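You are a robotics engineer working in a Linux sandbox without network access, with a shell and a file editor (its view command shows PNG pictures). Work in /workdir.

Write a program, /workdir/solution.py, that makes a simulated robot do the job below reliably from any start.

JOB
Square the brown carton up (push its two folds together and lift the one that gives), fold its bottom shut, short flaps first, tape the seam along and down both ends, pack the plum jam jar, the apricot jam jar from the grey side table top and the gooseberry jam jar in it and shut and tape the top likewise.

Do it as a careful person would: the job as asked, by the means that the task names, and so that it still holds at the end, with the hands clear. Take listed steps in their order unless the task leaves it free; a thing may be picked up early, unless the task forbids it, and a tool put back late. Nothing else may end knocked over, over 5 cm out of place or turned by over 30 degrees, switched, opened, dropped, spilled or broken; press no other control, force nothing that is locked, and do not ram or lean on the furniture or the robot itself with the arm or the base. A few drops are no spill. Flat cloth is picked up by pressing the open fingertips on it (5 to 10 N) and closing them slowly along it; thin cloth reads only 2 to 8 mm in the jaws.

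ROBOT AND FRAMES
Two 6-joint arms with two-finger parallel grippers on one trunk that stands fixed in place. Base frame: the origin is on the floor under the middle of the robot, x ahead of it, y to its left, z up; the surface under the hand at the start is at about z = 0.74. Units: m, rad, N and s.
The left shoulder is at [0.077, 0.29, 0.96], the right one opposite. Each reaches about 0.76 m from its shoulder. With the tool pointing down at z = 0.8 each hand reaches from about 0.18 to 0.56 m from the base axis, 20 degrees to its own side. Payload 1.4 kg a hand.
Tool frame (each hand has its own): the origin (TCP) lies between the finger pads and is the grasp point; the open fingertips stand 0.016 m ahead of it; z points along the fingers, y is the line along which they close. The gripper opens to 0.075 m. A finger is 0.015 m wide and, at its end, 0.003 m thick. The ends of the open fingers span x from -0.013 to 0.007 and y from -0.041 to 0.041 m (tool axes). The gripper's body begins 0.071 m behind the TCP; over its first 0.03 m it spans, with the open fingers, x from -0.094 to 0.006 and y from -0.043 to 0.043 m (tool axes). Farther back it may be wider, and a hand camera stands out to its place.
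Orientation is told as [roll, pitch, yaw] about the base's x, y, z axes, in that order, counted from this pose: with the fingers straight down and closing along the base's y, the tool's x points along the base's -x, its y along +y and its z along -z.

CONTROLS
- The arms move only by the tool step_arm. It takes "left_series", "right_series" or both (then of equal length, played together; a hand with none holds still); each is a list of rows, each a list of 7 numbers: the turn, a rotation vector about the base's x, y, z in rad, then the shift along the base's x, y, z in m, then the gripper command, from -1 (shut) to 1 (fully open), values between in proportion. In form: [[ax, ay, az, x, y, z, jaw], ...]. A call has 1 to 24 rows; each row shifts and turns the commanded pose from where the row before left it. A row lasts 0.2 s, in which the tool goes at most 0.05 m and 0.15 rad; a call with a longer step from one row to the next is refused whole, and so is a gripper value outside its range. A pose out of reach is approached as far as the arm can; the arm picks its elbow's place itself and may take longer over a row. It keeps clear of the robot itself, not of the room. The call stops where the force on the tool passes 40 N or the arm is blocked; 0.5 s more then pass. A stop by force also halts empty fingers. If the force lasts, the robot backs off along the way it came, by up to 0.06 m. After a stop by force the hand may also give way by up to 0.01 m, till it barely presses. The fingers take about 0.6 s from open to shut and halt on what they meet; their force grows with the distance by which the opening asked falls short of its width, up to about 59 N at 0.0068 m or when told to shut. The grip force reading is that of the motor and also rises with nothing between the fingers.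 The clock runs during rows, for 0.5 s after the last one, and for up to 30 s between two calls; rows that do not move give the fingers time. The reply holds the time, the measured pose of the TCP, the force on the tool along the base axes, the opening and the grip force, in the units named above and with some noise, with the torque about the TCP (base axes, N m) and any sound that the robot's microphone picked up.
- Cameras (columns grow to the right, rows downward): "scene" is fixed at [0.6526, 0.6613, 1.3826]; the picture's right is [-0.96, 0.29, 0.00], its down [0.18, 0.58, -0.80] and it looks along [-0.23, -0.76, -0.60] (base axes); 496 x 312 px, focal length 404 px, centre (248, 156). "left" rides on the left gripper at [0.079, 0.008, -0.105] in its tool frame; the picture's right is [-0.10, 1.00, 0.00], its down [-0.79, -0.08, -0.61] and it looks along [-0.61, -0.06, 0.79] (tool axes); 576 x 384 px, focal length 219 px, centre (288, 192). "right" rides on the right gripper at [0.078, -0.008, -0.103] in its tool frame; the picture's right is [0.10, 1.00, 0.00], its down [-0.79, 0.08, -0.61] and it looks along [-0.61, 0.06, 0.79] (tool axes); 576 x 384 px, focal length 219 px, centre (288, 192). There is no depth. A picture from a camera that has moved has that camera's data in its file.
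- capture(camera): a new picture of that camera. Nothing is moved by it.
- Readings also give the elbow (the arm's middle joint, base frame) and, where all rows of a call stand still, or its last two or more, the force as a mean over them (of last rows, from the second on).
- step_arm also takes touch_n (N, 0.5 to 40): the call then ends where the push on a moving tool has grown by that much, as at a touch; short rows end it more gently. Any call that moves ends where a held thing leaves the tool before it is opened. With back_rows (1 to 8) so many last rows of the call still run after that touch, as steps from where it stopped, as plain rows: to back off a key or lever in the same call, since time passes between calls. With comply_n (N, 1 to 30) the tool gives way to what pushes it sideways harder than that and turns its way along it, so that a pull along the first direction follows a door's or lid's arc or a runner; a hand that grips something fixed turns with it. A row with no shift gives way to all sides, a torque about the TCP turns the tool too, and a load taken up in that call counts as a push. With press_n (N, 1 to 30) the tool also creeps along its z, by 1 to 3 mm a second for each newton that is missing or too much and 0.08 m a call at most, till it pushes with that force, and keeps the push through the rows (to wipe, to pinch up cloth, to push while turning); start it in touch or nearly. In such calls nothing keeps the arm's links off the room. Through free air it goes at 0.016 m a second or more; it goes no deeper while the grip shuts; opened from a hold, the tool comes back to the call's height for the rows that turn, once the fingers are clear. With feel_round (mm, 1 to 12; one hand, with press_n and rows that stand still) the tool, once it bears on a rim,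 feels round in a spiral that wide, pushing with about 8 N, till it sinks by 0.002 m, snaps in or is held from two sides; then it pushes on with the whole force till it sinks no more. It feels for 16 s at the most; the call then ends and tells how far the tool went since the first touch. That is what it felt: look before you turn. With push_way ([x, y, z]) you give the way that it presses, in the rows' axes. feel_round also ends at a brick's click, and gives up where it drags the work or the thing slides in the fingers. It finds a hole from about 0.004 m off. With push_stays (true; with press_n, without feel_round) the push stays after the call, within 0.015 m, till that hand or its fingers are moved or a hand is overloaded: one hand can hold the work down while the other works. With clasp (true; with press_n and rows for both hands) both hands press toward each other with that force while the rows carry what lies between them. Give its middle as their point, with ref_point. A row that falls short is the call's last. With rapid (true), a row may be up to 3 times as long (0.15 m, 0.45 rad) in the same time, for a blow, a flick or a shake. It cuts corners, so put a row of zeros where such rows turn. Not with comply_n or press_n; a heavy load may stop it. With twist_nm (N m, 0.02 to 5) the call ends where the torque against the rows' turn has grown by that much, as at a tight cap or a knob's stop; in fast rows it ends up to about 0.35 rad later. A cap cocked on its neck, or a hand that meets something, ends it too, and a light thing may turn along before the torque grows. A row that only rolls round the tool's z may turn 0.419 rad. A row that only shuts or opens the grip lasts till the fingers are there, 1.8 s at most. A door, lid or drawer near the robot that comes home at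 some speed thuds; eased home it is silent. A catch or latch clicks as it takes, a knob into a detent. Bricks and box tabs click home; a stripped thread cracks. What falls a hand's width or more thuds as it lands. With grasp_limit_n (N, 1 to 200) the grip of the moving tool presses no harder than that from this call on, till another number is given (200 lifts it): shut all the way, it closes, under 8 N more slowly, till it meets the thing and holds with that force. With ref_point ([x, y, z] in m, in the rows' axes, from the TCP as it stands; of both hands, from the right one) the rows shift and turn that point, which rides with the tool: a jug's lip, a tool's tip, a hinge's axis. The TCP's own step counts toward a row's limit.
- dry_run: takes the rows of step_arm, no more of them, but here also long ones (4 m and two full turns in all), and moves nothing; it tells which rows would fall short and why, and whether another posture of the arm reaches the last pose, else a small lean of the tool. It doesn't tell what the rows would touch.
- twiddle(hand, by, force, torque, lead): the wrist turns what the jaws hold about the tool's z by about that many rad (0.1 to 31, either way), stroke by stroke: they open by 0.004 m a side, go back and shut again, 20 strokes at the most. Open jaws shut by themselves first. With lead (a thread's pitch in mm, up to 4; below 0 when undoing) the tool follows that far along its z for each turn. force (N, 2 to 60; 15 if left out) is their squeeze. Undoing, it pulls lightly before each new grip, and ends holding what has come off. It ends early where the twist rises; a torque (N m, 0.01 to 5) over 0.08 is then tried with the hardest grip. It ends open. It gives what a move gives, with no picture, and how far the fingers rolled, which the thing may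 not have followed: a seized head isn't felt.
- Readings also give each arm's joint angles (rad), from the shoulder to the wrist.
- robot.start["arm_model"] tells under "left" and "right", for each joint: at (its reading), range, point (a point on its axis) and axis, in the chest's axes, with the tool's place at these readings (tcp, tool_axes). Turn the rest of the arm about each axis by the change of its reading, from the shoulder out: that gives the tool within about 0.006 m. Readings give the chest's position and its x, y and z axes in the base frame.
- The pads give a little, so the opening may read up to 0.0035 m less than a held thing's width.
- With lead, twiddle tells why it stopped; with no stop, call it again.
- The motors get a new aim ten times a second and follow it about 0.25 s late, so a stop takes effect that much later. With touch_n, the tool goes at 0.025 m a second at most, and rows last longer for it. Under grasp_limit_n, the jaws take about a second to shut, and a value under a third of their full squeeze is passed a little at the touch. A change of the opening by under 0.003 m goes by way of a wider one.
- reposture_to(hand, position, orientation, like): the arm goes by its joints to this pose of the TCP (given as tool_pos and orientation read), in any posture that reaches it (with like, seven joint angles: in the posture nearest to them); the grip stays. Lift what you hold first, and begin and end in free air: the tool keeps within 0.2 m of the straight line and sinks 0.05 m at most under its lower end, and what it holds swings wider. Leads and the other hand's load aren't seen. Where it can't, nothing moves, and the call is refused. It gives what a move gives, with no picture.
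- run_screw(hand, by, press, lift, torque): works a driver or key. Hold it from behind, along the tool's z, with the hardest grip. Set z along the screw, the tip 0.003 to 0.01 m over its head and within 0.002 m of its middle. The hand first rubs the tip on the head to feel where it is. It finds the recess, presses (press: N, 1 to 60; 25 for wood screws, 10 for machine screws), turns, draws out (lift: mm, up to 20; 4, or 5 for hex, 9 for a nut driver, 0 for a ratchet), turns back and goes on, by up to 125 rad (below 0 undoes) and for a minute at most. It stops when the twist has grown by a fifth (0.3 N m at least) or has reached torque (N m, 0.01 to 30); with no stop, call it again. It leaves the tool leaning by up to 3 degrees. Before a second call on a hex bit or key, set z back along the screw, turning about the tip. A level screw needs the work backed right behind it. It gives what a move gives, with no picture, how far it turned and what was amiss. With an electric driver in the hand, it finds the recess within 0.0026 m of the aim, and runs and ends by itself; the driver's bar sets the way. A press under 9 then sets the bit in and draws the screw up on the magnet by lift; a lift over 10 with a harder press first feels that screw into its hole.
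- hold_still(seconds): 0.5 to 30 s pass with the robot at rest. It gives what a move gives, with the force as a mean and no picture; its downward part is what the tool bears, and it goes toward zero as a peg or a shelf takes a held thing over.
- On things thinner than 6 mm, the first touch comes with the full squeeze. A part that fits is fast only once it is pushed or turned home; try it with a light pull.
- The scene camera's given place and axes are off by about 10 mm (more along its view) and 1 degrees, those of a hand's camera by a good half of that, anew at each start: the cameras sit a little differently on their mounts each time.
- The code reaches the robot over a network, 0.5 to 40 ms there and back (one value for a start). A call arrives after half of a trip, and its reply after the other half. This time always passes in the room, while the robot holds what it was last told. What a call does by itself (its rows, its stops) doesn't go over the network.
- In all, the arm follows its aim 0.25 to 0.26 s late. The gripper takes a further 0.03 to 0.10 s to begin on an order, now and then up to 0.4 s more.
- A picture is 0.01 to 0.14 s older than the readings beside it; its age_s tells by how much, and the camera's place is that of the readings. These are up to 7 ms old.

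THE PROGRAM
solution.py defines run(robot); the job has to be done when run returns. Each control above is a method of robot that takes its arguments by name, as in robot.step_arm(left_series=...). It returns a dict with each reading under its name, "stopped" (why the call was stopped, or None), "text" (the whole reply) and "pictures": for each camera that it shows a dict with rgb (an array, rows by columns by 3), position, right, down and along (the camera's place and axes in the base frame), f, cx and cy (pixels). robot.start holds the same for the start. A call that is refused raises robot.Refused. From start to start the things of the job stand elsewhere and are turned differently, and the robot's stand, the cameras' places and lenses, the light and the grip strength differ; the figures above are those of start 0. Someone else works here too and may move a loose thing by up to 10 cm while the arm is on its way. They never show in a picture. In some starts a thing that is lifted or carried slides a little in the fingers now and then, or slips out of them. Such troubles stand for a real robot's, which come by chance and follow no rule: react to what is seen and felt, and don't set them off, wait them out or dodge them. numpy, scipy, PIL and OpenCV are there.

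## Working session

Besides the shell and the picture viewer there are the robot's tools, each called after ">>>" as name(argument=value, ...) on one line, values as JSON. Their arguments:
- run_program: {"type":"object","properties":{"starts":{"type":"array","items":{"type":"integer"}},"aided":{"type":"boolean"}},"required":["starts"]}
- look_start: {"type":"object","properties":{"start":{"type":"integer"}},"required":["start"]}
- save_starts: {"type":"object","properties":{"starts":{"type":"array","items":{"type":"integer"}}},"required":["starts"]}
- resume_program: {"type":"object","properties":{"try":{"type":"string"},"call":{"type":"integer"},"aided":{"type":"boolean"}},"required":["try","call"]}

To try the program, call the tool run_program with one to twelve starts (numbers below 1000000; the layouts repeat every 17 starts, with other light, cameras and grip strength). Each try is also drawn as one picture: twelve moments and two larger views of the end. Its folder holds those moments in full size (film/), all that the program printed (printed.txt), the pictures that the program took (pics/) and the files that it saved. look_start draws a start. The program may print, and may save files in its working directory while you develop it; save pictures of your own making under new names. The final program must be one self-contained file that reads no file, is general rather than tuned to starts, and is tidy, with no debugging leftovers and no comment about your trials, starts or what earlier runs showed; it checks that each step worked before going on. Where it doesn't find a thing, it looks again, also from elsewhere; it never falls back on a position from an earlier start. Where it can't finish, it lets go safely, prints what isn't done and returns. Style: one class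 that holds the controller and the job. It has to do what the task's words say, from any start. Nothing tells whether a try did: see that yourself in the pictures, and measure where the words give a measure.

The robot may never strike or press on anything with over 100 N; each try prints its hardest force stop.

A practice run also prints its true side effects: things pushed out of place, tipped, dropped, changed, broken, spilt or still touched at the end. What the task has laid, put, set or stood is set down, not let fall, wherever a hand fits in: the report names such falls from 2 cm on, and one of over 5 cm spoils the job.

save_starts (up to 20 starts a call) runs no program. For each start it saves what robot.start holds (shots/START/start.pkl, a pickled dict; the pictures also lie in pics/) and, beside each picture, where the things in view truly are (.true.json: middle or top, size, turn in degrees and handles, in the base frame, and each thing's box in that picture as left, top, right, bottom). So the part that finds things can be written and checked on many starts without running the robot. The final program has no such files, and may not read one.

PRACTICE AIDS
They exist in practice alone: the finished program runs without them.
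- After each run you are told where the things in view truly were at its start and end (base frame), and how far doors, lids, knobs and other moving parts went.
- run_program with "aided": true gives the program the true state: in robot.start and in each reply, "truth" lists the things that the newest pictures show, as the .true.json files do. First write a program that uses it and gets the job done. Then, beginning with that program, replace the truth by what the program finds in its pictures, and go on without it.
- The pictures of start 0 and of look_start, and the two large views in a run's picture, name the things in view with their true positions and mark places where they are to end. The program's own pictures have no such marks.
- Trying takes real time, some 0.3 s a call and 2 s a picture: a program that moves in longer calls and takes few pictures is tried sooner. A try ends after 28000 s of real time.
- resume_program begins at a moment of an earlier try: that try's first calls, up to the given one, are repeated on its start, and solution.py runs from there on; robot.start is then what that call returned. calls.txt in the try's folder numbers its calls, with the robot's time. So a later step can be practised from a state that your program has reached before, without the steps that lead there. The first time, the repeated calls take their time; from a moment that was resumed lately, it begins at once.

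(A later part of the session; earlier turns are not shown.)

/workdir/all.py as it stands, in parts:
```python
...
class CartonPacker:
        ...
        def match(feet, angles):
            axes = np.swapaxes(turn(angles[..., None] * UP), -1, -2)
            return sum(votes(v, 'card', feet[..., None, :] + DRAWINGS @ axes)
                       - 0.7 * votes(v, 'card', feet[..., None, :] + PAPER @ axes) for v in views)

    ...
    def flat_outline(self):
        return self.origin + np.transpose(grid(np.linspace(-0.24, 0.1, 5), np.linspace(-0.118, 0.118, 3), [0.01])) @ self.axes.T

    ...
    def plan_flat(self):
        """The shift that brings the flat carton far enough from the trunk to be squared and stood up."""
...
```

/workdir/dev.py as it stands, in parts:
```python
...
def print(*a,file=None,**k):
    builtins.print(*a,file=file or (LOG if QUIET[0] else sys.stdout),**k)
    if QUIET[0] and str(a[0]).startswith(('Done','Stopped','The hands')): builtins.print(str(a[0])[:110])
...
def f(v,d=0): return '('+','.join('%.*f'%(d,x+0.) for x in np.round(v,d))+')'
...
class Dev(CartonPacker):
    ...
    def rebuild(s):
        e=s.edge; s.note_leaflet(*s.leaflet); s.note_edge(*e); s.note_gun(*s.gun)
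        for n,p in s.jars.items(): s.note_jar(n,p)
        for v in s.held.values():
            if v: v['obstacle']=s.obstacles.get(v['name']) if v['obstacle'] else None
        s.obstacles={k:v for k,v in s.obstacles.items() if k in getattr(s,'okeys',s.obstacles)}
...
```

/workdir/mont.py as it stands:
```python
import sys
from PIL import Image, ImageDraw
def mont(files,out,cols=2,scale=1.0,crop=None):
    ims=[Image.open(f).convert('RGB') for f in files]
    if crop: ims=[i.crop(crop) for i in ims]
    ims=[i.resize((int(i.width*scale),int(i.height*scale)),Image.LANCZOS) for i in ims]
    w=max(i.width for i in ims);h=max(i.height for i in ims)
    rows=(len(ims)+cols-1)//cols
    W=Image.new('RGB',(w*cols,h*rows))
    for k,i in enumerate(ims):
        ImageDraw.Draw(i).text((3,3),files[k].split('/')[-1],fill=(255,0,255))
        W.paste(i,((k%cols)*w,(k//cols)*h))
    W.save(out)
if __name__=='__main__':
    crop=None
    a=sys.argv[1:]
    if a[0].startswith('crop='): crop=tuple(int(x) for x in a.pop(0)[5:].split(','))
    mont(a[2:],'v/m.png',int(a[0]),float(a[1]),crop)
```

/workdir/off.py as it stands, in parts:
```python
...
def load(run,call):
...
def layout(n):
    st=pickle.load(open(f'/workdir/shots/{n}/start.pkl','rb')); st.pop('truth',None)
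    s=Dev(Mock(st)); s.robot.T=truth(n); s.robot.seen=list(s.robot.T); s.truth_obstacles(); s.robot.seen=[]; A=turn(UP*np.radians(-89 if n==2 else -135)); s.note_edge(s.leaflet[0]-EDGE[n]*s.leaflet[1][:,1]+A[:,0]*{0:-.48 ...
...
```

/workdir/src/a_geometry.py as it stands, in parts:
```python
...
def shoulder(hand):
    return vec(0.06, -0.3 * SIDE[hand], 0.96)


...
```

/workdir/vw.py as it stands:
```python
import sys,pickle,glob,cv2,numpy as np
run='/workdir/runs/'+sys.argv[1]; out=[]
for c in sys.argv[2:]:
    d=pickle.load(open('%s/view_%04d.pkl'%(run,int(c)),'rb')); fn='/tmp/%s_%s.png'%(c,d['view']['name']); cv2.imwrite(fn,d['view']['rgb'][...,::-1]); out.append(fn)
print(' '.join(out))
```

View /workdir/v/m.png

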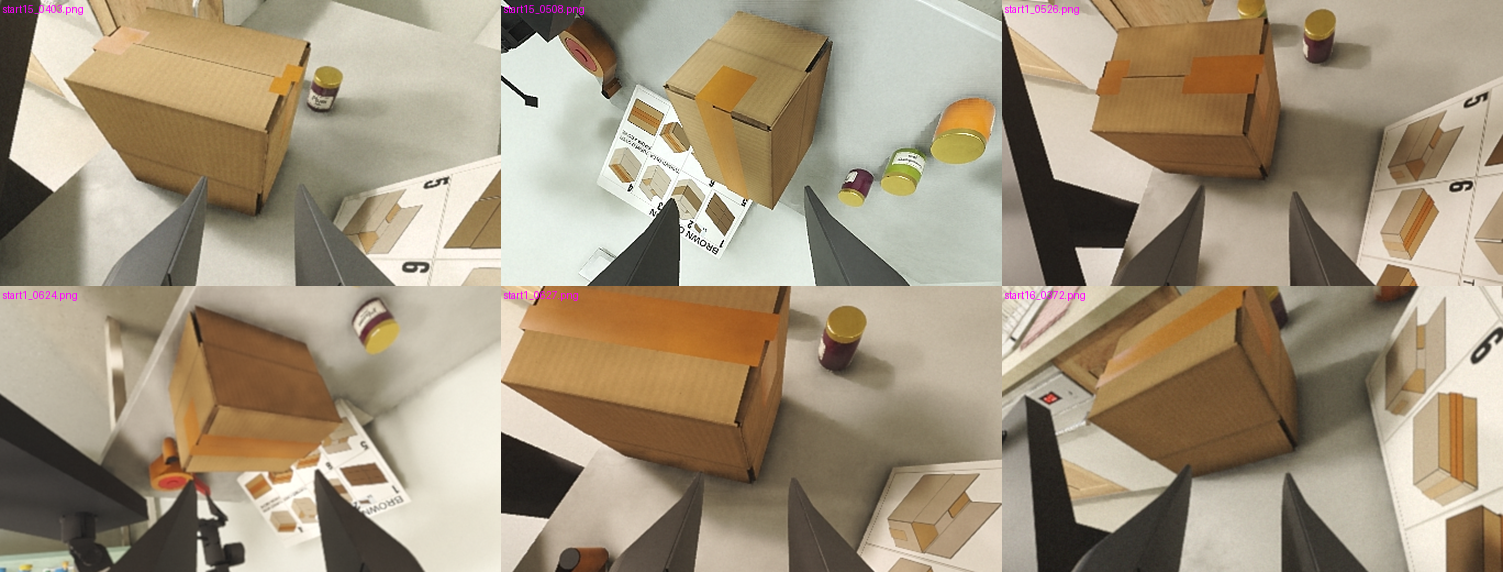

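```bash
cd /workdir; sed -n 165,204p runs/076_start15/log.txt | cut -c1-150; echo; sed -n 238,262p runs/076_start15/log.txt | grep -E 'roller|heard' | cut -c1-150; echo S1;  sed -n 232,274p runs/076_start1/log.txt | grep -E 'roller|heard|regrip'| cut -c1-150
```

```text
     fit 0.946
[351]      carton True moved (-3,8,0) y (0.00,0.00,-1.00) open 87.7 fb:89 lb:89 bb:89 rb:90
     truth 12 res 0.9 moved (-2,-4,1) (-0.1,0.0,-0.5) open 87.2 fb:90 lb:93 bb:90 rb:94 ft:2
CK long call 352 t 626 cpu 49
[355]      gun True (0.98,0.96) err(1,4,0) 0.1 tilt 0
     regrip (2.6,3.3,0.0)
[361] |r tip(-74.3,112.6,-446.2) e(1.2,1.6,0.2) r0 F(0.6,-3.2,-0.3) w21.8
steady (0.400,1.100,-1.571,0.075,0.081)
[366] -122 -50 roller (-122.6,-0.3,-50.5) a 97 F (0.0,0.5,1.3) left (57,-4,2) (0.2,0.3,-12.0)
[368] -116 -50 roller (-116.2,0.5,-50.4) a 97 F (6.0,-0.1,0.8) left (57,-4,2) (-1.8,0.2,-18.1)
   [369] heard: rip, rip
[369] -116 -3 roller (-115.8,0.6,-3.4) a 97 F (6.0,1.0,2.9) left (58,-4,2) (-1.6,0.3,-17.8)
   [370] heard: rip
[370] -113 20 roller (-97.1,3.5,16.1) a 100 F (-0.3,1.1,1.7) left (57,-4,2) (-1.6,0.2,-17.7)
[371] -101 20 roller (-94.2,1.2,18.5) a 98 F (-0.4,0.1,0.7) left (57,-5,3) (-0.1,0.2,-11.6)
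[372] -99 12 roller (-95.2,-1.0,14.1) a 98 F (-0.1,0.4,-5.0) left (57,-4,3) (0.0,0.2,-11.4)
[373] -30 12 roller (-34.1,-2.8,14.2) a 89 F (0.6,0.9,-5.1) left (57,-4,3) (0.0,0.2,-11.4)
CK half call 373 t 668 cpu 51
   [378] heard: snap
   [379] heard: rip
[379] 82 14 roller (82.4,-0.5,15.3) a 54 F (-0.7,-2.5,-8.2) left (83,-69,-37) (0.2,0.2,-10.6)
   [380] heard: rip
[380] 93 14 roller (91.8,-0.3,15.1) a 49 F (0.2,-0.9,-6.8) left (83,-69,-37) (0.0,0.2,-10.7)
CK edge call 380 t 689 cpu 51
[381] 91 14 roller (89.7,-1.9,16.6) a 49 F (0.0,-0.7,-1.5) left (83,-69,-37) (0.1,0.2,-10.8)
[382] 120 14 roller (120.3,0.2,13.2) a 48 F (-0.3,-0.9,-0.5) left (83,-69,-37) (0.1,0.2,-10.8)
[383] 120 -12 roller (120.3,-0.3,-12.8) a 47 F (-0.4,-0.8,-0.6) left (83,-69,-37) (0.1,0.2,-10.7)
   [384] heard: rip
[384] 113 -14 roller (106.2,1.4,-11.6) a 45 F (-5.5,-0.5,-1.5) left (84,-68,-37) (3.1,0.1,-11.2)
   [385] heard: rip, snap, rip
[385] 113 -55 roller (97.5,6.5,-54.5) a 44 F (-5.1,-1.0,-2.9) left (84,-68,-37) (3.2,0.4,-11.3)
CK down call 385 t 701 cpu 51
   [386] heard: snap
[386] 97 -55 roller (99.1,-3.3,-51.2) a 58 F (-5.3,1.2,-0.4) left (82,-69,-37) (3.8,0.4,-11.3)
[387] 103 -55 roller (108.7,-3.3,-55.4) a 59 F (0.3,1.7,1.5) left (81,-69,-37) (1.0,0.2,-11.3)
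[388] 137 -30 roller (138.7,0.4,-30.5) a 59 F (-1.0,-2.7,-2.3) left (81,-69,-37) (1.0,0.2,-11.3)
CK laid call 397 t 736 cpu 54
     fit 0.948
[403]      carton True moved (20,1,0) y (0.00,0.00,-1.00) open 87.6 fb:89 lb:89 bb:89 rb:90
     truth 11 res 1.2 moved (-4,0,1) (0.1,0.0,-1.2) open 87.3 fb:90 lb:90 bb:90 rb:94

[469] -122 -50 roller (-118.0,0.7,-52.4) a 97 F (-0.2,0.9,2.4) left (73,2,2) (-1.1,-0.4,-13.1)
[474] -116 -50 roller (-112.5,0.3,-49.9) a 98 F (5.6,0.5,1.6) left (73,2,1) (-3.1,-0.3,-19.9)
   [475] heard: rip, rip
[475] -116 -3 roller (-111.7,1.0,-3.7) a 98 F (5.6,1.2,2.9) left (73,2,1) (-3.1,-0.4,-19.9)
[476] -109 20 roller (-93.1,4.3,15.8) a 100 F (-0.1,1.0,2.6) left (73,2,1) (-3.1,-0.4,-19.9)
[477] -97 20 roller (-92.0,1.6,18.5) a 98 F (-0.1,0.4,1.5) left (73,2,2) (-1.5,-0.4,-13.1)
   [478] heard: rip
[478] -95 12 roller (-91.9,0.4,11.6) a 98 F (0.1,0.9,-4.6) left (73,2,2) (-1.6,-0.4,-13.2)
   [479] heard: rip, rip
[479] -30 12 roller (-31.0,-1.2,12.0) a 90 F (0.6,2.1,-3.6) left (73,2,2) (-1.6,-0.4,-13.2)
   [481] heard: rip
   [484] heard: rip, rip, rip
   [485] heard: rip, rip, rip
[485] 82 11 roller (83.5,0.2,12.5) a 54 F (-1.3,-3.8,-9.4) left (81,-68,-37) (0.6,-0.4,-10.5)
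   [486] heard: rip
[486] 92 11 roller (91.7,0.1,12.7) a 49 F (-1.0,-3.1,-8.7) left (81,-68,-37) (0.6,-0.4,-10.5)
[487] 91 11 roller (90.6,-1.1,14.1) a 49 F (-1.1,-2.5,-3.0) left (81,-68,-37) (0.6,-0.4,-10.5)
S1
     regrip (-1.4,-1.1,0.0)
[487] -122 -50 roller (-122.1,-0.7,-51.7) a 97 F (-0.1,0.3,0.2) left (60,5,0) (-0.9,-0.2,-13.4)
[489] -116 -50 roller (-111.2,0.4,-50.8) a 98 F (5.5,0.5,-0.4) left (60,4,-1) (-2.8,-0.1,-19.5)
   [490] heard: rip, rip
[490] -116 -3 roller (-111.3,-1.5,1.1) a 97 F (5.5,0.6,0.5) left (60,5,-1) (-2.7,-0.2,-19.3)
   [491] heard: rip
[491] -109 20 roller (-93.7,2.0,17.1) a 100 F (-0.3,0.8,-0.2) left (60,5,-1) (-2.7,-0.2,-19.4)
[492] -97 20 roller (-93.8,1.1,18.2) a 98 F (-0.1,-0.5,-0.8) left (60,5,0) (-1.2,-0.2,-12.9)
[493] -95 12 roller (-92.9,-1.3,13.4) a 98 F (-0.1,-0.1,-6.6) left (59,5,0) (-1.2,-0.2,-12.9)
   [494] heard: rip, rip
[494] -30 12 roller (-33.3,-2.4,14.5) a 90 F (0.3,0.6,-6.2) left (59,5,0) (-1.2,-0.2,-12.9)
   [499] heard: rip
   [500] heard: snap
[500] 82 14 roller (77.4,0.1,14.5) a 54 F (2.0,3.1,-3.7) left (91,-64,-38) (-5.1,0.9,-14.0)
   [501] heard: rip
[501] 98 14 roller (91.5,1.3,14.5) a 49 F (2.5,3.3,-3.6) left (91,-64,-38) (-5.2,0.9,-14.0)
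[502] 91 14 roller (86.4,-1.6,17.2) a 49 F (2.5,4.8,2.2) left (91,-64,-38) (-5.2,0.8,-14.0)
[503] 120 14 roller (119.4,0.6,11.1) a 48 F (0.8,1.8,1.3) left (91,-64,-38) (-5.5,0.9,-14.1)
[504] 120 -12 roller (120.4,-0.2,-14.7) a 47 F (0.6,1.5,1.0) left (91,-64,-38) (-5.5,0.8,-14.1)
[507] 113 -14 roller (107.4,1.7,-11.1) a 46 F (-4.1,2.7,1.5) left (92,-63,-39) (-2.0,0.7,-14.1)
   [508] heard: rip
[508] 113 -55 roller (100.1,10.4,-61.6) a 45 F (-3.5,2.5,1.4) left (91,-63,-39) (-1.6,0.7,-13.9)
   [509] heard: snap
[509] 100 -55 roller (104.1,-4.1,-50.6) a 58 F (-4.5,5.2,2.3) left (90,-64,-39) (-1.4,0.8,-14.0)
[510] 106 -55 roller (113.8,-5.3,-52.9) a 60 F (0.5,4.8,3.2) left (90,-64,-38) (-4.6,0.7,-14.2)
[511] 140 -30 roller (140.9,0.8,-32.8) a 59 F (0.5,2.4,2.1) left (90,-64,-38) (-4.8,0.7,-14.3)
```

```bash
cd /workdir; cat > t39.py <<'EOF'
import re,glob,sys
for r in sorted(glob.glob('/workdir/runs/%s*'%sys.argv[1])):
    o=None;pend=''
    for l in open(r+'/log.txt'):
        if l.startswith('steady'):
            if o: print(o)
            o=r.split('_')[-1][5:]+': '; pend=''
        if o is None: continue
        if 'heard' in l: pend+=''.join(w[0].upper() if w[0]!='r' else 'r' for w in re.findall(r'\w+',l.split('heard:')[1]))
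        m=re.match(r'\[(\d+)\] (\S+) (\S+) roller \((\S+),(\S+),(\S+)\) a (\d+) F \((\S+),(\S+),(\S+)\) left \S+ \((\S+),',l)
        if m:
            o+='%s%d/%d%s '%(pend and '['+pend+']',float(m[4]),float(m[6]),'!' if abs(float(m[11]))>4.5 else ''); pend=''
        if l.startswith(('CK laid','Trying')): print(o+l[:40].strip()); o=None
EOF
python t39.py 076
```

```text
Traceback (most recent call last):
  File "/workdir/t39.py", line 12, in <module>
    o+='%s%d/%d%s '%(pend and '['+pend+']',float(m[4]),float(m[6]),'!' if abs(float(m[11]))>4.5 else ''); pend=''
                                                                              ~~~~~^^^^^^^
ValueError: could not convert string to float: '-0.3,0.6'
```

```bash
cd /workdir; sed -i 's/left \\S+ \\((\\S+),/left \\S+ \\(([^,]+),/' t39.py; python t39.py 076
```

```text
0: -121/-49 [r]-113/-46 [r]-107/0 [r]-90/19 -88/21 -85/12 [rr]-31/12 [rrrrrr]80/11 [r]94/12 93/13 119/10 118/-13 [r]100/-11 [r]97/-57 [S]100/-52 108/-54 137/-29 CK laid call 362 t 685 cpu 51
0: -120/-48 [r]-110/-47 [rr]-94/12 -73/19 -73/22 -70/11 [rrr]-30/11 [rrrrrrr]82/11 94/11 95/12 124/10 121/-10 [r]108/-15 [rSr]108/-56 [S]112/-52 118/-53 152/-30 CK laid call 701 t 1279 cpu 76
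1: Trying again: the gun slipped out of the
1: -122/-51 -111/-50 [rr]-111/1 [r]-93/17 -93/18 -92/13 [rr]-33/14 [rS]77/14! [r]91/14! 86/17! 119/11! 120/-14! 107/-11 [r]100/-61 [S]104/-50 113/-52! 140/-32! CK laid call 520 t 910 cpu 63
1: -121/-53 -109/-48 [rr]-109/-2 -96/18 -92/19 [r]-92/15 [rr]-37/16 [rrrrrrr]79/15! [r]93/15! 89/18! 120/12 120/-16 [r]110/-13 [SrS]105/-59 107/-47 115/-49 146/-32 CK laid call 621 t 1087 cpu 70
13: -117/-48 -110/-49 [rr]-108/-2 -89/17 -90/20 [r]-89/15 [rr]-30/15 [rrrrrr]82/14 [r]92/14 92/17 120/16 121/-10 [r]108/-11 [r]108/-55 [S]110/-47 120/-52 150/-28 CK laid call 574 t 1122 cpu 68
13: -118/-49 -111/-51 [rr]-110/0 -94/18 -93/20 [r]-91/15 [rr]-32/15 [rrrrrrr]84/14 92/14 92/17 122/16 121/-9 [r]107/-13 [r]107/-56 [S]109/-48 116/-49 150/-27 CK laid call 681 t 1315 cpu 76
14: -119/-51 -111/-51 [rr]-111/-4 -95/17 -91/17 [r]-92/14 [rr]-35/14 [rrrrrr]77/14 [r]93/14 89/17 120/12 119/-14 [r]104/-11 [r]104/-58 [S]106/-47 115/-53 148/-30 CK laid call 360 t 690 cpu 49
15: -122/-50 -116/-50 [rr]-115/-3 [r]-97/16 -94/18 -95/14 -34/14 [Sr]82/15 [r]91/15 89/16 120/13 120/-12 [r]106/-11 [rSr]97/-54 [S]99/-51 108/-55 138/-30 CK laid call 397 t 736 cpu 54
15: -118/-52 -112/-49 [rr]-111/-3 -93/15 -92/18 [r]-91/11 [rr]-31/12 [rrrrrrr]83/12 [r]91/12 90/14 123/10 121/-12 [r]104/-12 [r]105/-59 [S]108/-51 115/-55 147/-31 CK laid call 505 t 930 cpu 65
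15: -120/-50 -114/-50 [rr]-113/-3 [r]-88/15 -87/18 -88/13 [rrr]-31/12 [rrrrrrr]85/12 94/12 97/14 123/10 121/-12 [r]102/-11 [r]102/-57 [S]105/-51 112/-52 146/-31 CK laid call 607 t 1114 cpu 76
15: -121/-53 [r]-115/-47 [rr]-110/3 -92/14 -91/16 [r]-92/9 [rrr]-35/9 [rrrrrrr]77/10 93/10 90/12 118/5 118/-15 [r]106/-12 [rSr]106/-58 [S]109/-54 117/-55 145/-32 CK laid call 945 t 1716 cpu 107
15: -122/-55 [r]-113/-48 [r]-113/-2 [r]-94/13 -94/16 -94/10 [rrr]-35/10 [rrrrrrr]77/10 95/10 92/12 118/3 117/-17 [r]106/-16 [rSr]107/-59 [S]110/-53 117/-55 147/-33 CK laid call 1052 t 1910 cpu 118
16: -119/-53 -109/-50 [rr]-108/-3 [r]-89/16 -89/17 -90/12 [rr]-35/13 [rrrrrrr]81/13 [r]91/12 87/15 119/9 120/-14 [r]106/-11 [r]107/-57 [S]108/-49 117/-53 146/-32 CK laid call 365 t 713 cpu 50
16: Trying again: the gun slipped out of the
16: -119/-51 -112/-48 [rr]-111/-1 [r]-91/17 -92/19 [r]-91/13 [rrr]-31/14 [rrrrrrr]83/13 94/13 96/16 123/12 123/-11 [r]103/-12 [r]103/-55 [S]105/-50 114/-54 148/-30 CK laid call 532 t 1001 cpu 66
5: -121/-51 -114/-50 [rr]-112/-5 -100/18 -94/18 [r]-96/15 [rr]-36/14 [rrrrrrr]80/14 [r]94/14 93/15 120/11 120/-14 [r]103/-11 [r]103/-58 [S]106/-49 115/-54 145/-31 CK laid call 428 t 773 cpu 55
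7: -117/-50 -109/-50 [rr]-107/-4 -88/16 -85/17 [r]-84/11 [rr]-31/11 [rrrrrr]83/10 [r]91/11 91/12 120/9 121/-14 [r]108/-12 [r]108/-58 [S]111/-52 119/-55 150/-31 CK laid call 388 t 727 cpu 55
7: -117/-50 -110/-48 [rr]-104/-4 -85/18 -84/18 [r]-83/11 [rr]-31/11 [rrrrrr]82/10 [r]93/10 93/12 121/11 120/-12 [r]108/-12 [r]108/-57 [S]111/-53 120/-55 150/-31 CK laid call 489 t 909 cpu 67
7: -117/-50 -110/-51 [rr]-106/-4 [r]-87/16 -87/17 -87/11 [rrr]-32/11 [rrrrrrr]85/10 92/11 95/13 121/10 122/-13 [r]110/-11 [r]109/-58 [S]112/-52 120/-54 153/-32 CK laid call 598 t 1102 cpu 77
7: -115/-52 -108/-52 [rr]-105/-6 -86/15 -85/16 [r]-86/12 [rr]-32/12 [rrrrrrr]84/11 [r]93/11 94/13 122/6 123/-15 [r]111/-12 [r]112/-58 [S]115/-51 123/-54 155/-31 CK laid call 704 t 1290 cpu 88
```

```bash
cd /workdir; for s in 16 5; do echo == $s; grep -E 'station' runs/076_start$s/log.txt | head -1; grep -n -B6 -A2 'inside of the carton' runs/076_start$s/log.txt | head -12 | cut -c1-220; done; echo == 2;  grep -n -E 'station|drag|CK|no choice|best|carton True|Trying|Stopped' runs/076_start2/log.txt | head -24 | cut -c1-220; echo == 7; sed -n '/CK taped/,$p' runs/076_start7/log.txt | head -50 | cut -c1-200
```

```text
== 16
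station 17.0 (0.462,-0.177,0.740) inside 0.004 room 0.038
332-     fit 0.952
333-[578]      carton True moved (-1,-3,0) y (0.00,0.00,1.00) open 87.5 fb:90 lb:86 bb:85 rb:86 ft:7 lt:2 rt:7
334-     truth 12 res 1.1 moved (-2,-2,-5) (0.0,0.0,-0.5) open 87.4 fb:90 lb:90 bb:90 rb:90
335-CK flipped call 579 t 1085 cpu 70
336-  no choice right feasible per column [27 27 27 27 27] all 27 of 27
337-   best room {'carton': '(60,18,11,-2,-5)'}
338:Trying again: the inside of the carton is out of reach.
339:!579 the inside of the carton is out of reach @choose<plan_packing<pack_jar
340-     bb:90 fb:90 lb:90 lw:87 rb:90 | F (0,-5,3) -50.0 90 
341-     fit 0.960
342-[589]      carton True moved (1,-1,0) y (0.00,0.00,1.00) open 87.4 fb:90 lb:86 bb:85 rb:86 ft:7 lt:2 rt:6
343-     truth 12 res 1.1 moved (-3,-2,-5) (0.0,0.0,-0.7) open 87.4 fb:90 lb:90 bb:90 rb:90
== 5
station 24.000000000000004 (0.444,-0.129,0.740) inside 0.020 room 0.078
243-     fit 0.962
244-[472]      carton True moved (-4,-3,0) y (0.00,0.00,1.00) open 87.5 fb:89 lb:89 bb:89 rb:88 lt:5 bt:5 rt:-5
245-     truth 11 res 1.1 moved (-2,0,-1) (0.1,0.1,0.0) open 87.3 fb:90 lb:90 bb:90 rb:88
246-CK flipped call 473 t 851 cpu 60
247-  no choice right feasible per column [27 27 27 27 27] all 27 of 27
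248-   best room {'carton': '(65,22,14,0,-3)'}
249:Trying again: the inside of the carton is out of reach.
250:!473 the inside of the carton is out of reach @choose<plan_packing<pack_jar
251-     lw:87 rb:90 | F (-2,-1,-1) 129.0 90 
252-     fit 0.959
--
397-    1 l 0>-10(2.8,5.5,-3.9) r 0>1(-0.5,0.1,0.0)
== 2
15:station 29.000000000000004 (0.427,-0.096,0.740) inside 0.096 room 0.148
16:CK found call 72 t 156 cpu 28
18:drag gun right (0.090,-0.030,0.000) 1.20 score 1.60
24:CK gun call 91 t 183 cpu 31
30:drag carton left (-0.036,-0.036,0.000) 0.00 score 1.60
36:[124]      carton True moved (6,-4,0) y (0.98,-0.19,0.00) open 2.0 
38:CK placed call 125 t 234 cpu 33
39:  no choice left feasible per column [162 147 159] all 147 of 234
40:   best room {'trunk': '(18,-10,9)'}
41:Trying again: the lower flap is out of reach.
45:[136]      carton True moved (-1,2,0) y (0.98,-0.20,0.00) open 2.0 
47:CK placed call 137 t 252 cpu 34
48:  no choice left feasible per column [162 147 158] all 147 of 234
49:   best room {'trunk': '(17,-12,8)'}
50:Trying again: the lower flap is out of reach.
54:[147]      carton True moved (2,0,0) y (0.98,-0.19,0.00) open 2.0 
56:CK placed call 148 t 264 cpu 35
57:  no choice left feasible per column [162 147 158] all 147 of 234
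58:   best room {'trunk': '(18,-10,9)'}
59:Trying again: the lower flap is out of reach.
63:[158]      carton True moved (-3,1,0) y (0.98,-0.20,0.00) open 2.0 
65:CK placed call 159 t 278 cpu 37
66:  no choice left feasible per column [162 146 158] all 146 of 234
67:   best room {'trunk': '(16,-12,7)'}
== 7
CK taped call 711 t 1302 cpu 89
tip left 0.0 (-0.50,-0.68,-0.54) (-0.12,0.67,-0.73)
tip right 0.0 (-0.31,0.72,-0.62) (0.67,0.63,0.39)
     confirm the carton right 46494 0.04
[722] |l tip(-44.3,70.9,0.3) e(-1.4,-1.1,2.8) r0 F(-0.3,-0.2,3.3) w0.0 |r tip(-44.7,72.0,147.3) e(-1.8,0.0,-3.0) r1 F(-1.8,-5.6,1.0) w0.0
[724] |l tip(-74.2,-82.4,3.4) e(-6.3,1.6,5.8) r1 F(-0.3,-0.9,2.5) w0.0 |r tip(-66.3,-89.5,145.2) e(1.6,-5.5,-5.1) r2 F(-1.8,-2.7,-0.2) w0.0
[726] |l tip(40.4,-23.0,6.4) e(-1.7,-19.0,8.8) r3 F(0.4,1.8,3.1) w0.0 |r tip(41.7,-6.3,146.2) e(-0.4,-2.3,-4.1) r1 F(-0.7,-1.5,-1.7) w0.0
     fit 0.938
[734]      carton True moved (103,-61,0) y (0.00,0.00,1.00) open 87.5 fb:89 lb:89 bb:89 rb:88 ft:1 lt:-3 bt:-18
     truth 11 res 1.1 moved (15,-2,54) (-36.3,-82.3,-2.5) open 87.4 fb:90 lb:89 bb:90 rb:90
carry right 0.46
     confirm the carton right 41120 0.05
[740] |r tip(-6.8,83.6,156.4) e(2.4,-1.4,-1.8) r2 F(-0.4,0.3,0.5) w0.0
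Trying again: the fingers missed the flap.
!740 the fingers missed the flap @carry_carton<stand_at_station
     bb:90 fb:90 lb:91 lw:87 | F (-38,54,-27) -119.0 93 
     fit 0.912
     class (-1,0,0) 1.53 0.917 0
     class (1,0,0) 1.53 0.909 0
     class (0,0,1) 1.53 0.912 0
     class (0,0,-1) 1.53 0.888 0
     class (0,-1,0) 1.53 0.893 0
     class (0,1,0) 1.53 0.884 0
[750]      carton False moved (0,0,0) y (0.00,0.00,1.00) open 87.5 fb:89 lb:89 bb:89 rb:88 ft:1 lt:-3 bt:-18
     truth 11 res 1.1 moved (46,9,54) (-37.6,-81.7,-3.9) open 87.4 fb:89 lb:91 bb:90 rb:90
     fit 0.910
     class (-1,0,0) 1.52 0.937 39729
     class (1,0,0) 1.53 0.951 40068
     class (0,0,1) 1.53 0.920 0
     class (0,0,-1) 1.52 0.933 36636
     class (0,-1,0) 1.53 0.888 0
     class (0,1,0) 1.53 0.898 0
[753]      carton True moved (-6,2,61) y (0.54,0.84,0.00) open 87.5 fb:89 lb:89 bb:89 rb:88 ft:1 lt:-3 bt:-18
     truth 10 res 1.3 moved (17,116,-4) (0.8,-2.9,95.2) open 87.4 fb:89 lb:91 bb:90 rb:88
carry left -0.07
     confirm the carton left 53711 0.08
[760] |l tip(-106.8,88.8,92.1) e(-0.7,-1.2,1.9) r0 F(-0.1,0.1,0.2) w0.0
Trying again: the fingers missed the flap.
!760 the fingers missed the flap @carry_carton<stand_at_station
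     bb:90 lb:91 lw:87 rb:90 | F (4,92,52) -116.0 93 
     fit 0.943
[770]      carton True moved (-12,-14,0) y (0.55,0.84,0.00) open 87.7 fb:89 lb:89 bb:89 rb:88 ft:1 lt:-3 bt:-18
     truth 10 res 1.2 moved (17,123,-4) (0.7,-3.0,98.3) open 87.4 fb:90 lb:91 bb:89 rb:88
carry left -0.10
     confirm the carton left 53146 0.07
[776] |l tip(-107.7,89.7,92.9) e(-1.7,-0.3,2.6) r0 F(0.3,-0.2,-0.1) w0.0
Trying again: the fingers missed the flap.
!776 the fingers missed the flap @carry_carton<stand_at_station
     lw:87 ls:7 rb:90 | F (4,94,53) -117.0 93 
     fit 0.928
```

```bash
cd /workdir; for s in 0 15 16 5 13 1 14 7; do echo == $s; sed -n '/CK taped/,$p' runs/076_start$s/log.txt | grep -E '^tip|\|l tip|carton True|truth' | sed -n '1,7p' | sed 's/ F([^)]*)//g; s/open.*//; s/ w0.0//g' | tr '\n' ' ' | sed 's/  */ /g' | cut -c1-560; echo; done; ls runs/076_start7/view_07[2-5]*; python mont.py 3 0.8 $(python vw.py 076_start7 731 734 735 2>/dev/null)
```

```text
== 0
tip left 0.0 (-0.52,-0.58,-0.62) (-0.01,0.73,-0.68) tip right 0.0 (0.22,0.75,-0.62) (0.18,0.60,0.78) [377] |l tip(39.4,73.7,145.5) e(2.2,1.7,-5.2) r1 |r tip(33.0,69.1,0.3) e(-4.2,-2.9,2.6) r1 [379] |l tip(66.0,-80.5,143.7) e(3.8,3.5,-7.0) r2 |r tip(59.1,-86.8,-1.6) e(-3.1,-2.9,0.8) r1 [381] |l tip(-47.7,-12.5,141.7) e(0.1,-8.5,-9.1) r1 |r tip(-52.1,-8.7,-1.0) e(-4.3,-4.7,1.4) r1 [389] carton True moved (2,-13,0) y (0.00,0.00,1.00) truth 12 res 1.3 moved (-1,2,0) (0.0,-0.1,0.3) 

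== 15
tip left 0.0 (-0.50,-0.74,-0.45) (-0.19,0.61,-0.77) tip right 0.0 (0.24,0.75,-0.62) (0.19,0.59,0.78) [623] |l tip(39.1,71.3,146.5) e(2.0,-0.7,-3.8) r1 |r tip(36.7,70.5,0.9) e(-0.4,-1.5,3.4) r1 [625] |l tip(66.6,-81.8,145.6) e(4.5,2.2,-4.8) r2 |r tip(62.4,-85.1,-1.8) e(0.2,-1.1,0.7) r1 [627] |l tip(-44.9,-8.7,142.2) e(3.0,-4.7,-8.1) r1 |r tip(-46.0,-6.1,-2.9) e(1.8,-2.1,-0.4) r0 [635] carton True moved (-6,-9,1) y (0.00,0.00,1.00) truth 11 res 1.0 moved (-1,3,-1) (0.1,0.0,0.1) 

== 16
tip left 0.0 (-0.71,-0.46,-0.54) (-0.25,0.87,-0.42) tip right 0.0 (0.31,0.72,-0.62) (-0.68,0.63,0.39) [549] |l tip(-44.0,72.5,2.4) e(-1.2,0.5,3.8) r0 |r tip(-42.5,70.0,147.6) e(0.2,-2.0,-2.7) r1 [551] |l tip(-78.3,-69.7,4.0) e(-10.5,14.4,5.4) r4 |r tip(-67.5,-89.2,147.3) e(0.3,-5.2,-3.1) r1 [553] |l tip(36.8,-3.7,5.5) e(-5.4,0.3,6.9) r2 |r tip(38.2,-11.5,149.6) e(-4.0,-7.5,-0.7) r1 [561] carton True moved (-1,0,5) y (0.00,0.00,1.00) truth 11 res 0.9 moved (0,-1,-5) (0.1,0.1,-0.3) 

== 5
tip left -0.3 (-0.40,-0.51,-0.76) (0.02,0.83,-0.56) tip right 0.0 (0.29,0.73,-0.62) (-0.69,0.61,0.39) [443] |l tip(38.9,73.4,148.1) e(1.7,1.4,-1.7) r0 |r tip(37.9,72.0,-1.2) e(0.7,-0.1,1.4) r1 [445] |l tip(62.8,-82.0,148.3) e(0.5,2.0,-1.5) r0 |r tip(63.9,-85.5,-1.9) e(1.7,-1.6,0.7) r1 [447] |l tip(-45.2,-5.2,145.6) e(2.5,-1.2,-4.2) r1 |r tip(-45.5,-8.5,-1.7) e(2.3,-4.5,1.0) r2 [455] carton True moved (-3,1,1) y (0.00,0.00,1.00) truth 12 res 0.9 moved (-4,1,-1) (0.0,0.0,1.0) 

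== 13
tip left -0.3 (-0.60,-0.59,-0.54) (-0.01,0.68,-0.73) tip right 0.0 (0.04,0.72,-0.70) (-0.46,0.63,0.62) [698] |l tip(-41.4,69.0,0.7) e(1.5,-3.1,4.2) r0 |r tip(-41.6,71.6,148.6) e(1.3,-0.4,-1.7) r1 [700] |l tip(-72.4,-76.4,0.6) e(-4.5,7.5,4.1) r2 |r tip(-68.8,-90.4,149.7) e(-0.9,-6.4,-0.6) r1 [702] |l tip(40.2,-6.6,4.1) e(-1.9,-2.6,7.6) r1 |r tip(40.0,-10.3,150.2) e(-2.1,-6.4,-0.1) r1 [710] carton True moved (-8,6,1) y (0.00,0.00,1.00) truth 12 res 1.0 moved (-2,-1,-1) (0.0,0.0,0.3) 

== 1
tip left 0.0 (-0.51,-0.73,-0.45) (-0.18,0.61,-0.77) tip right 0.0 (0.25,0.74,-0.62) (0.20,0.59,0.78) [638] |l tip(43.5,72.2,146.1) e(6.1,0.1,-4.3) r1 |r tip(35.1,71.7,0.2) e(-2.2,-0.3,2.8) r1 [640] |l tip(80.4,-64.5,141.5) e(18.1,19.5,-9.0) r6 |r tip(57.7,-86.7,0.4) e(-4.6,-2.7,2.9) r2 [642] |l tip(-38.8,5.0,142.9) e(8.9,9.0,-7.5) r4 |r tip(-50.4,-9.4,-0.6) e(-2.7,-5.4,2.0) r2 [650] carton True moved (19,-17,0) y (0.00,0.00,1.00) truth 12 res 1.0 moved (3,-1,0) (0.0,0.0,1.7) 

== 14
tip left -0.3 (-0.52,-0.73,-0.45) (-0.18,0.61,-0.77) tip right 0.0 (0.25,0.74,-0.62) (0.20,0.59,0.78) [378] |l tip(-45.3,71.8,1.1) e(-2.5,-0.2,3.7) r0 |r tip(-40.5,70.6,146.9) e(2.3,-1.4,-3.6) r1 [380] |l tip(-74.2,-74.1,2.4) e(-6.4,9.9,5.0) r2 |r tip(-64.3,-85.3,148.2) e(3.5,-1.3,-2.3) r1 [382] |l tip(41.8,-10.5,2.9) e(-0.4,-6.5,5.5) r1 |r tip(45.0,-7.0,148.4) e(2.8,-3.0,-2.1) r1 [390] carton True moved (6,-8,2) y (0.00,0.00,1.00) truth 12 res 1.0 moved (-2,-2,-1) (0.0,0.0,-0.3) 

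== 7
tip left 0.0 (-0.50,-0.68,-0.54) (-0.12,0.67,-0.73) tip right 0.0 (-0.31,0.72,-0.62) (0.67,0.63,0.39) [722] |l tip(-44.3,70.9,0.3) e(-1.4,-1.1,2.8) r0 |r tip(-44.7,72.0,147.3) e(-1.8,0.0,-3.0) r1 [724] |l tip(-74.2,-82.4,3.4) e(-6.3,1.6,5.8) r1 |r tip(-66.3,-89.5,145.2) e(1.6,-5.5,-5.1) r2 [726] |l tip(40.4,-23.0,6.4) e(-1.7,-19.0,8.8) r3 |r tip(41.7,-6.3,146.2) e(-0.4,-2.3,-4.1) r1 [734] carton True moved (103,-61,0) y (0.00,0.00,1.00) truth 11 res 1.1 moved (15,-2,54) (-36.3,-82.3,-2.5) 

runs/076_start7/view_0731.pkl
runs/076_start7/view_0734.pkl
runs/076_start7/view_0738.pkl
runs/076_start7/view_0741.pkl
runs/076_start7/view_0747.pkl
runs/076_start7/view_0750.pkl
runs/076_start7/view_0753.pkl
runs/076_start7/view_0758.pklTraceback (most recent call last):
  File "/workdir/mont.py", line 18, in <module>
    mont(a[2:],'v/m.png',int(a[0]),float(a[1]),crop)
    ~~~~^^^^^^^^^^^^^^^^^^^^^^^^^^^^^^^^^^^^^^^^^^^^
  File "/workdir/mont.py", line 7, in mont
    w=max(i.width for i in ims);h=max(i.height for i in ims)
ValueError: max() iterable argument is empty
```

```bash
cd /workdir; python mont.py 3 0.8 $(python vw.py 076_start7 731 734 747 750 753 758); grep -E '^ *7(2[2-9]) ' runs/076_start7/calls.txt | cut -c1-200 | head
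```

```text
722 1323.7 s step_arm
723 1329.0 s step_arm
724 1329.8 s step_arm
725 1335.1 s step_arm
726 1336.8 s step_arm
727 1337.8 s step_arm
728 1338.9 s step_arm
729 1342.5 s step_arm
```

View /workdir/v/m.png

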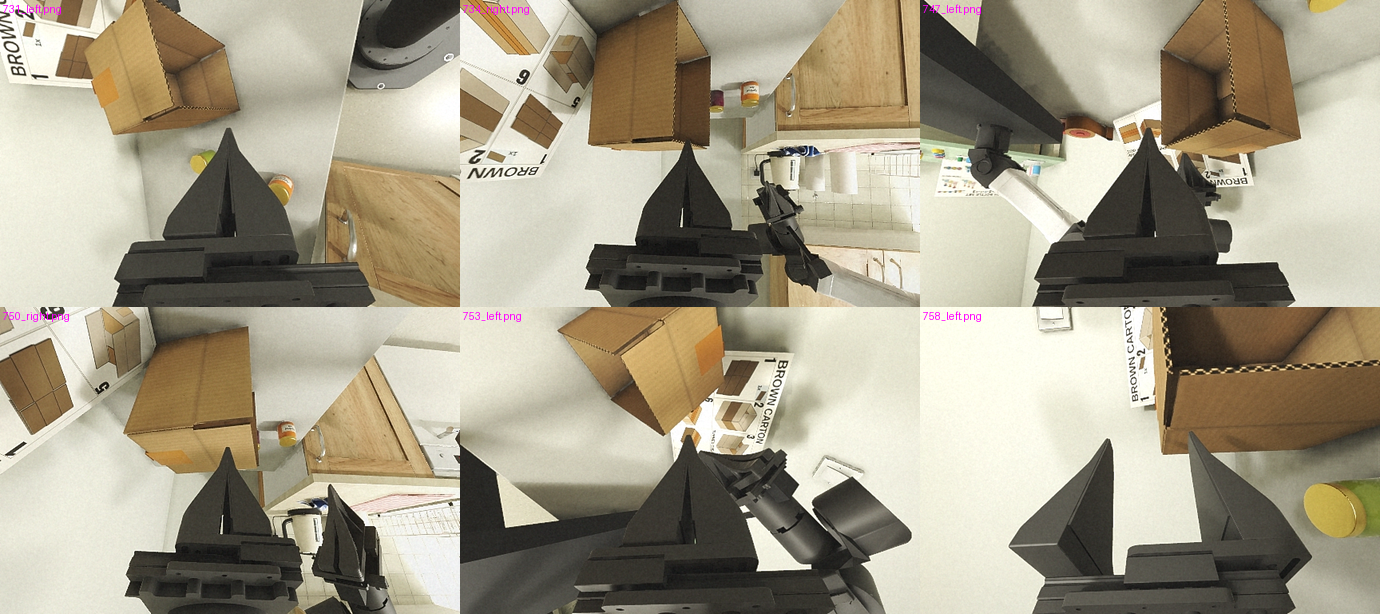

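```bash
cd /workdir; cat t8.py | head -60; sed -n 1,38p runs/076_start2/log.txt | grep -E 'station|edge|leaflet|move|drag|counter' | cut -c1-150
```

```text
import os; os.environ['OMP_NUM_THREADS']=os.environ['OPENBLAS_NUM_THREADS']='1'
from off import *
import io,contextlib,traceback
from multiprocessing import Pool
def w(n):
    s=layout(n); b=io.StringIO(); t=time.time(); s.ck=lambda k:print('CK',k)
    with contextlib.redirect_stdout(b):
        try: s.park('left'); s.park('right'); s.first=1; s.note_strip(); s.plan_station(); s.work(); r=[l for l in b.getvalue().split('\n') if l.startswith(('Done','Stop'))][0][:90]
        except Exception as e: r='FAIL '+repr(e)+' '+' '.join(x.name for x in traceback.extract_tb(sys.exc_info()[2])[1:])
    open('/tmp/mock%d.txt'%n,'w').write(b.getvalue()); L=b.getvalue().split('\n')
    return '== %d %s cpu %.0f robot %.0f\n'%(n,r,time.time()-t,s.reply['t'])+('\n'.join('   '+l[:220] for l in L if l.startswith(('move','  no','   no','   best','!'))) if V else '')[:700]
V='-v' in sys.argv
if __name__=='__main__':
  with Pool(2) as P:
    for r in P.imap(w,[int(a) for a in sys.argv[1:] if a!='-v'] or range(17)): print(r.rstrip(),flush=True)
spot leaflet 1.52
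spot leaflet 9.47
     leaflet err (1,-5,0) -0.6
edge 0.312 -0.09 0.59
counter (0.20,0.16,0.16) 0.16 0.038
station 29.000000000000004 (0.427,-0.096,0.740) inside 0.096 room 0.148
drag gun right (0.090,-0.030,0.000) 1.20 score 1.60
move plum left (0.0, 0.045, 0) (0.381,0.269,0.742) (0.407,0.307,0.740) L (-0.24,-0.15,0.00)
drag carton left (-0.036,-0.036,0.000) 0.00 score 1.60
[124]      carton True moved (6,-4,0) y (0.98,-0.19,0.00) open 2.0 
     truth 11 res 1.3 moved (-3,1,0) (0.0,0.0,-0.3) open 2.0 
```

```bash
cd /workdir; cat off.py | head -50; cat > t40.py <<'EOF'
import os; os.environ['OMP_NUM_THREADS']=os.environ['OPENBLAS_NUM_THREADS']='1'
from off import *
import glob
for run in sys.argv[1:]:
  for fn in sorted(glob.glob('runs/%s/ck_*'%run),key=lambda x:int(x.split('_')[-2]))[1:3]:
    d=pickle.load(open(fn,'rb'))[0]; s=layout(0); s.__dict__.update({k:v for k,v in d.items() if k not in('held','okeys')}); s.obstacles={}; s.rebuild()
    if s.opening>FLAT: continue
    print(fn,f(s.origin,3),f(s.axes[:,1],2),'by',f(s.plan_flat(),2),'leaflet room %.3f'%s.obstacles['leaflet'](s.flat_outline()).min(),'gun %.3f %.3f'%(s.obstacles['gun'](s.flat_outline()).min(),s.obstacles['gun'](s.flat_outline()[1])),'beyond',[round(np.linalg.norm((s.origin-shoulder(h))[:2]),3) for h in HANDS],'tipx %.3f'%s.at(-0.02,-0.114,0)[0], 'o1 %.3f'%s.flat_outline()[1,0])
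EOF
python t40.py 076_start2 076_start0 076_start8
```

```text
from dev import *
import dev
class Mock:
    """Ideal kinematic robot."""
    class Refused(Exception): pass
    def __init__(s,start):
        s.start=start; s.r={k:v for k,v in start.items() if k not in ('truth',)}; s.r.update(text='',stopped=None); s.log=[]
        s.P={h:(np.array(start[h+'_tool_pos'],float),Rotation.from_euler('xyz',start[h+'_orientation']).as_matrix()@np.diag([-1.,1,-1])) for h in HANDS}
    def step_arm(s,**k):
        s.r=dict(s.r)
        for h in HANDS:
            rows=k.get(h+'_series',[])
            for row in rows:
                p,R=s.P[h]; s.P[h]=(p+row[3:6],turn(np.array(row[:3]))@R); s.r[h+'_width']=(row[6]+1)*0.0375
            if rows: n=len(rows)
            s.r[h+'_tool_pos']=s.P[h][0]; s.r[h+'_orientation']=Rotation.from_matrix(s.P[h][1]@np.diag([-1.,1,-1])).as_euler('xyz')
        s.r['t']+=0.2*n+0.5; s.r['text']='heard: rip'
        return s.r
    def hold_still(s,seconds): s.r['t']+=seconds; return s.r
def load(run,call):
    fn=glob.glob('/workdir/runs/%s*/ck_%d_*.pkl'%(run,call))[0]
    d,n,T,rp=pickle.load(open(fn,'rb'))
    s=Dev.__new__(Dev); s.jars={}; s.heard=set(); s.lens={h:dict(name=h,f=219.,centre=vec(288,192)) for h in HANDS}; s.__dict__.update(d); st={'t':float(fn.split('_')[-1][:-4]),'text':''}
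    for h in HANDS:
        p,R=s.sent[h]; st[h+'_tool_pos']=p; st[h+'_orientation']=Rotation.from_matrix(R@np.diag([-1.,1,-1])).as_euler('xyz'); st[h+'_width']=(s.jaw[h]+1)*0.0375
    s.robot=Spy(Mock(st)); s.robot.T=T; s.robot.n=n; s.reply=st; s.obstacles={}; s.rebuild()
    stub(s)
    return s
def stub(s):
    s.command=lambda h,q,push:chain(h,q)[:2]; s.spot_gun=s.spot_carton=s.spot_jar=lambda *a:True; s.confirm=lambda *a:None
    W={'take_jar':0.05,'take_gun':0.022,'carry_carton':0.003,'carton':0.003,'gun':0.022}
    s.width=lambda h:W.get(s.held[h]['name'],0.05) if s.held[h] else W.get(sys._getframe(1).f_code.co_name,0.0) if s.jaw[h]==-1 else s.reply[h+'_width']
    s.look=lambda h:{'name':h,'place':s.pose(h)[0]+s.pose(h)[1]@s.mount[h][0] if h in HANDS else np.zeros(3)}; globals()['votes']=dev.votes=lambda *a:np.zeros(1)
    s.spy=lambda *a:None; s.truth_carton=lambda:None; s.state=lambda:None; s.show=lambda *a,**k:None; s.ck=lambda n:None; s.settle=lambda *a,**k:None; s.gunstate=lambda:None; s.peek=lambda *a:None; Taper.rep=lambda *a:None
def truth(n):
    T={}
    for c in ('left','right','scene'):
        for t in json.load(open(f'/workdir/shots/{n}/pics/000_{c}.true.json'))['things']: T[t['name'].replace('brown carton ','')]=t
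    if n==2: T['carton leaflet']={'centre':[0.683,0.099,0.873],'yaw':-85}
    return T
EDGE=[.394,.385,.316,.382,.36,.368,.324,.39,.385,.39,.39,.342,.345,.41,.384,.40,.315]
def layout(n):
    st=pickle.load(open(f'/workdir/shots/{n}/start.pkl','rb')); st.pop('truth',None)
    s=Dev(Mock(st)); s.robot.T=truth(n); s.robot.seen=list(s.robot.T); s.truth_obstacles(); s.robot.seen=[]; A=turn(UP*np.radians(-89 if n==2 else -135)); s.note_edge(s.leaflet[0]-EDGE[n]*s.leaflet[1][:,1]+A[:,0]*{0:-.48,3:-.465,4:-.44,5:-.46,6:-.46,10:-.465,11:-.415,16:-.48}.get(n,-.43),A); s.origin,s.axes=s.truth_flat(); stub(s); return s
def teleport(s):
    def travel(hand,p,R,jaw=None,ignore=()):
        q=s.posture(hand,p,R)
        if joint_margin(q)<0: raise Unfinished('travel goal out of reach '+sys._getframe(1).f_code.co_name)
        s.play({hand:[q]},None if jaw is None else {hand:jaw})
    s.travel=travel
runs/076_start2/ck_91_183.1.pkl (0.429,0.104,0.740) (0.97,-0.25,0.00) by (-0.03,-0.03,0.00) leaflet room 0.002 gun 0.070 0.168 beyond [np.float64(0.418), np.float64(0.547)] tipx 0.314 o1 0.370
runs/076_start2/ck_125_234.5.pkl (0.402,0.071,0.740) (0.98,-0.19,0.00) by (0.00,0.00,0.00) leaflet room 0.031 gun 0.053 0.160 beyond [np.float64(0.411), np.float64(0.504)] tipx 0.286 o1 0.355
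runs/076_start0/ck_89_177.6.pkl (0.424,-0.109,0.740) (0.72,-0.69,0.00) by (0.05,0.00,0.00) leaflet room 0.103 gun 0.036 0.084 beyond [np.float64(0.548), np.float64(0.411)] tipx 0.328 o1 0.257
runs/076_start0/ck_137_253.6.pkl (0.468,-0.111,0.740) (0.72,-0.70,0.00) by (0.00,0.00,0.00) leaflet room 0.074 gun 0.023 0.089 beyond [np.float64(0.579), np.float64(0.45)] tipx 0.372 o1 0.301
runs/076_start8/ck_91_177.9.pkl (0.419,-0.234,0.740) (0.70,-0.72,0.00) by (0.06,0.00,0.00) leaflet room 0.083 gun 0.074 0.110 beyond [np.float64(0.643), np.float64(0.365)] tipx 0.325 o1 0.247
runs/076_start8/ck_154_270.0.pkl (0.470,-0.235,0.740) (0.70,-0.72,0.00) by (0.01,0.00,0.00) leaflet room 0.051 gun 0.103 0.122 beyond [np.float64(0.674), np.float64(0.415)] tipx 0.376 o1 0.298
```

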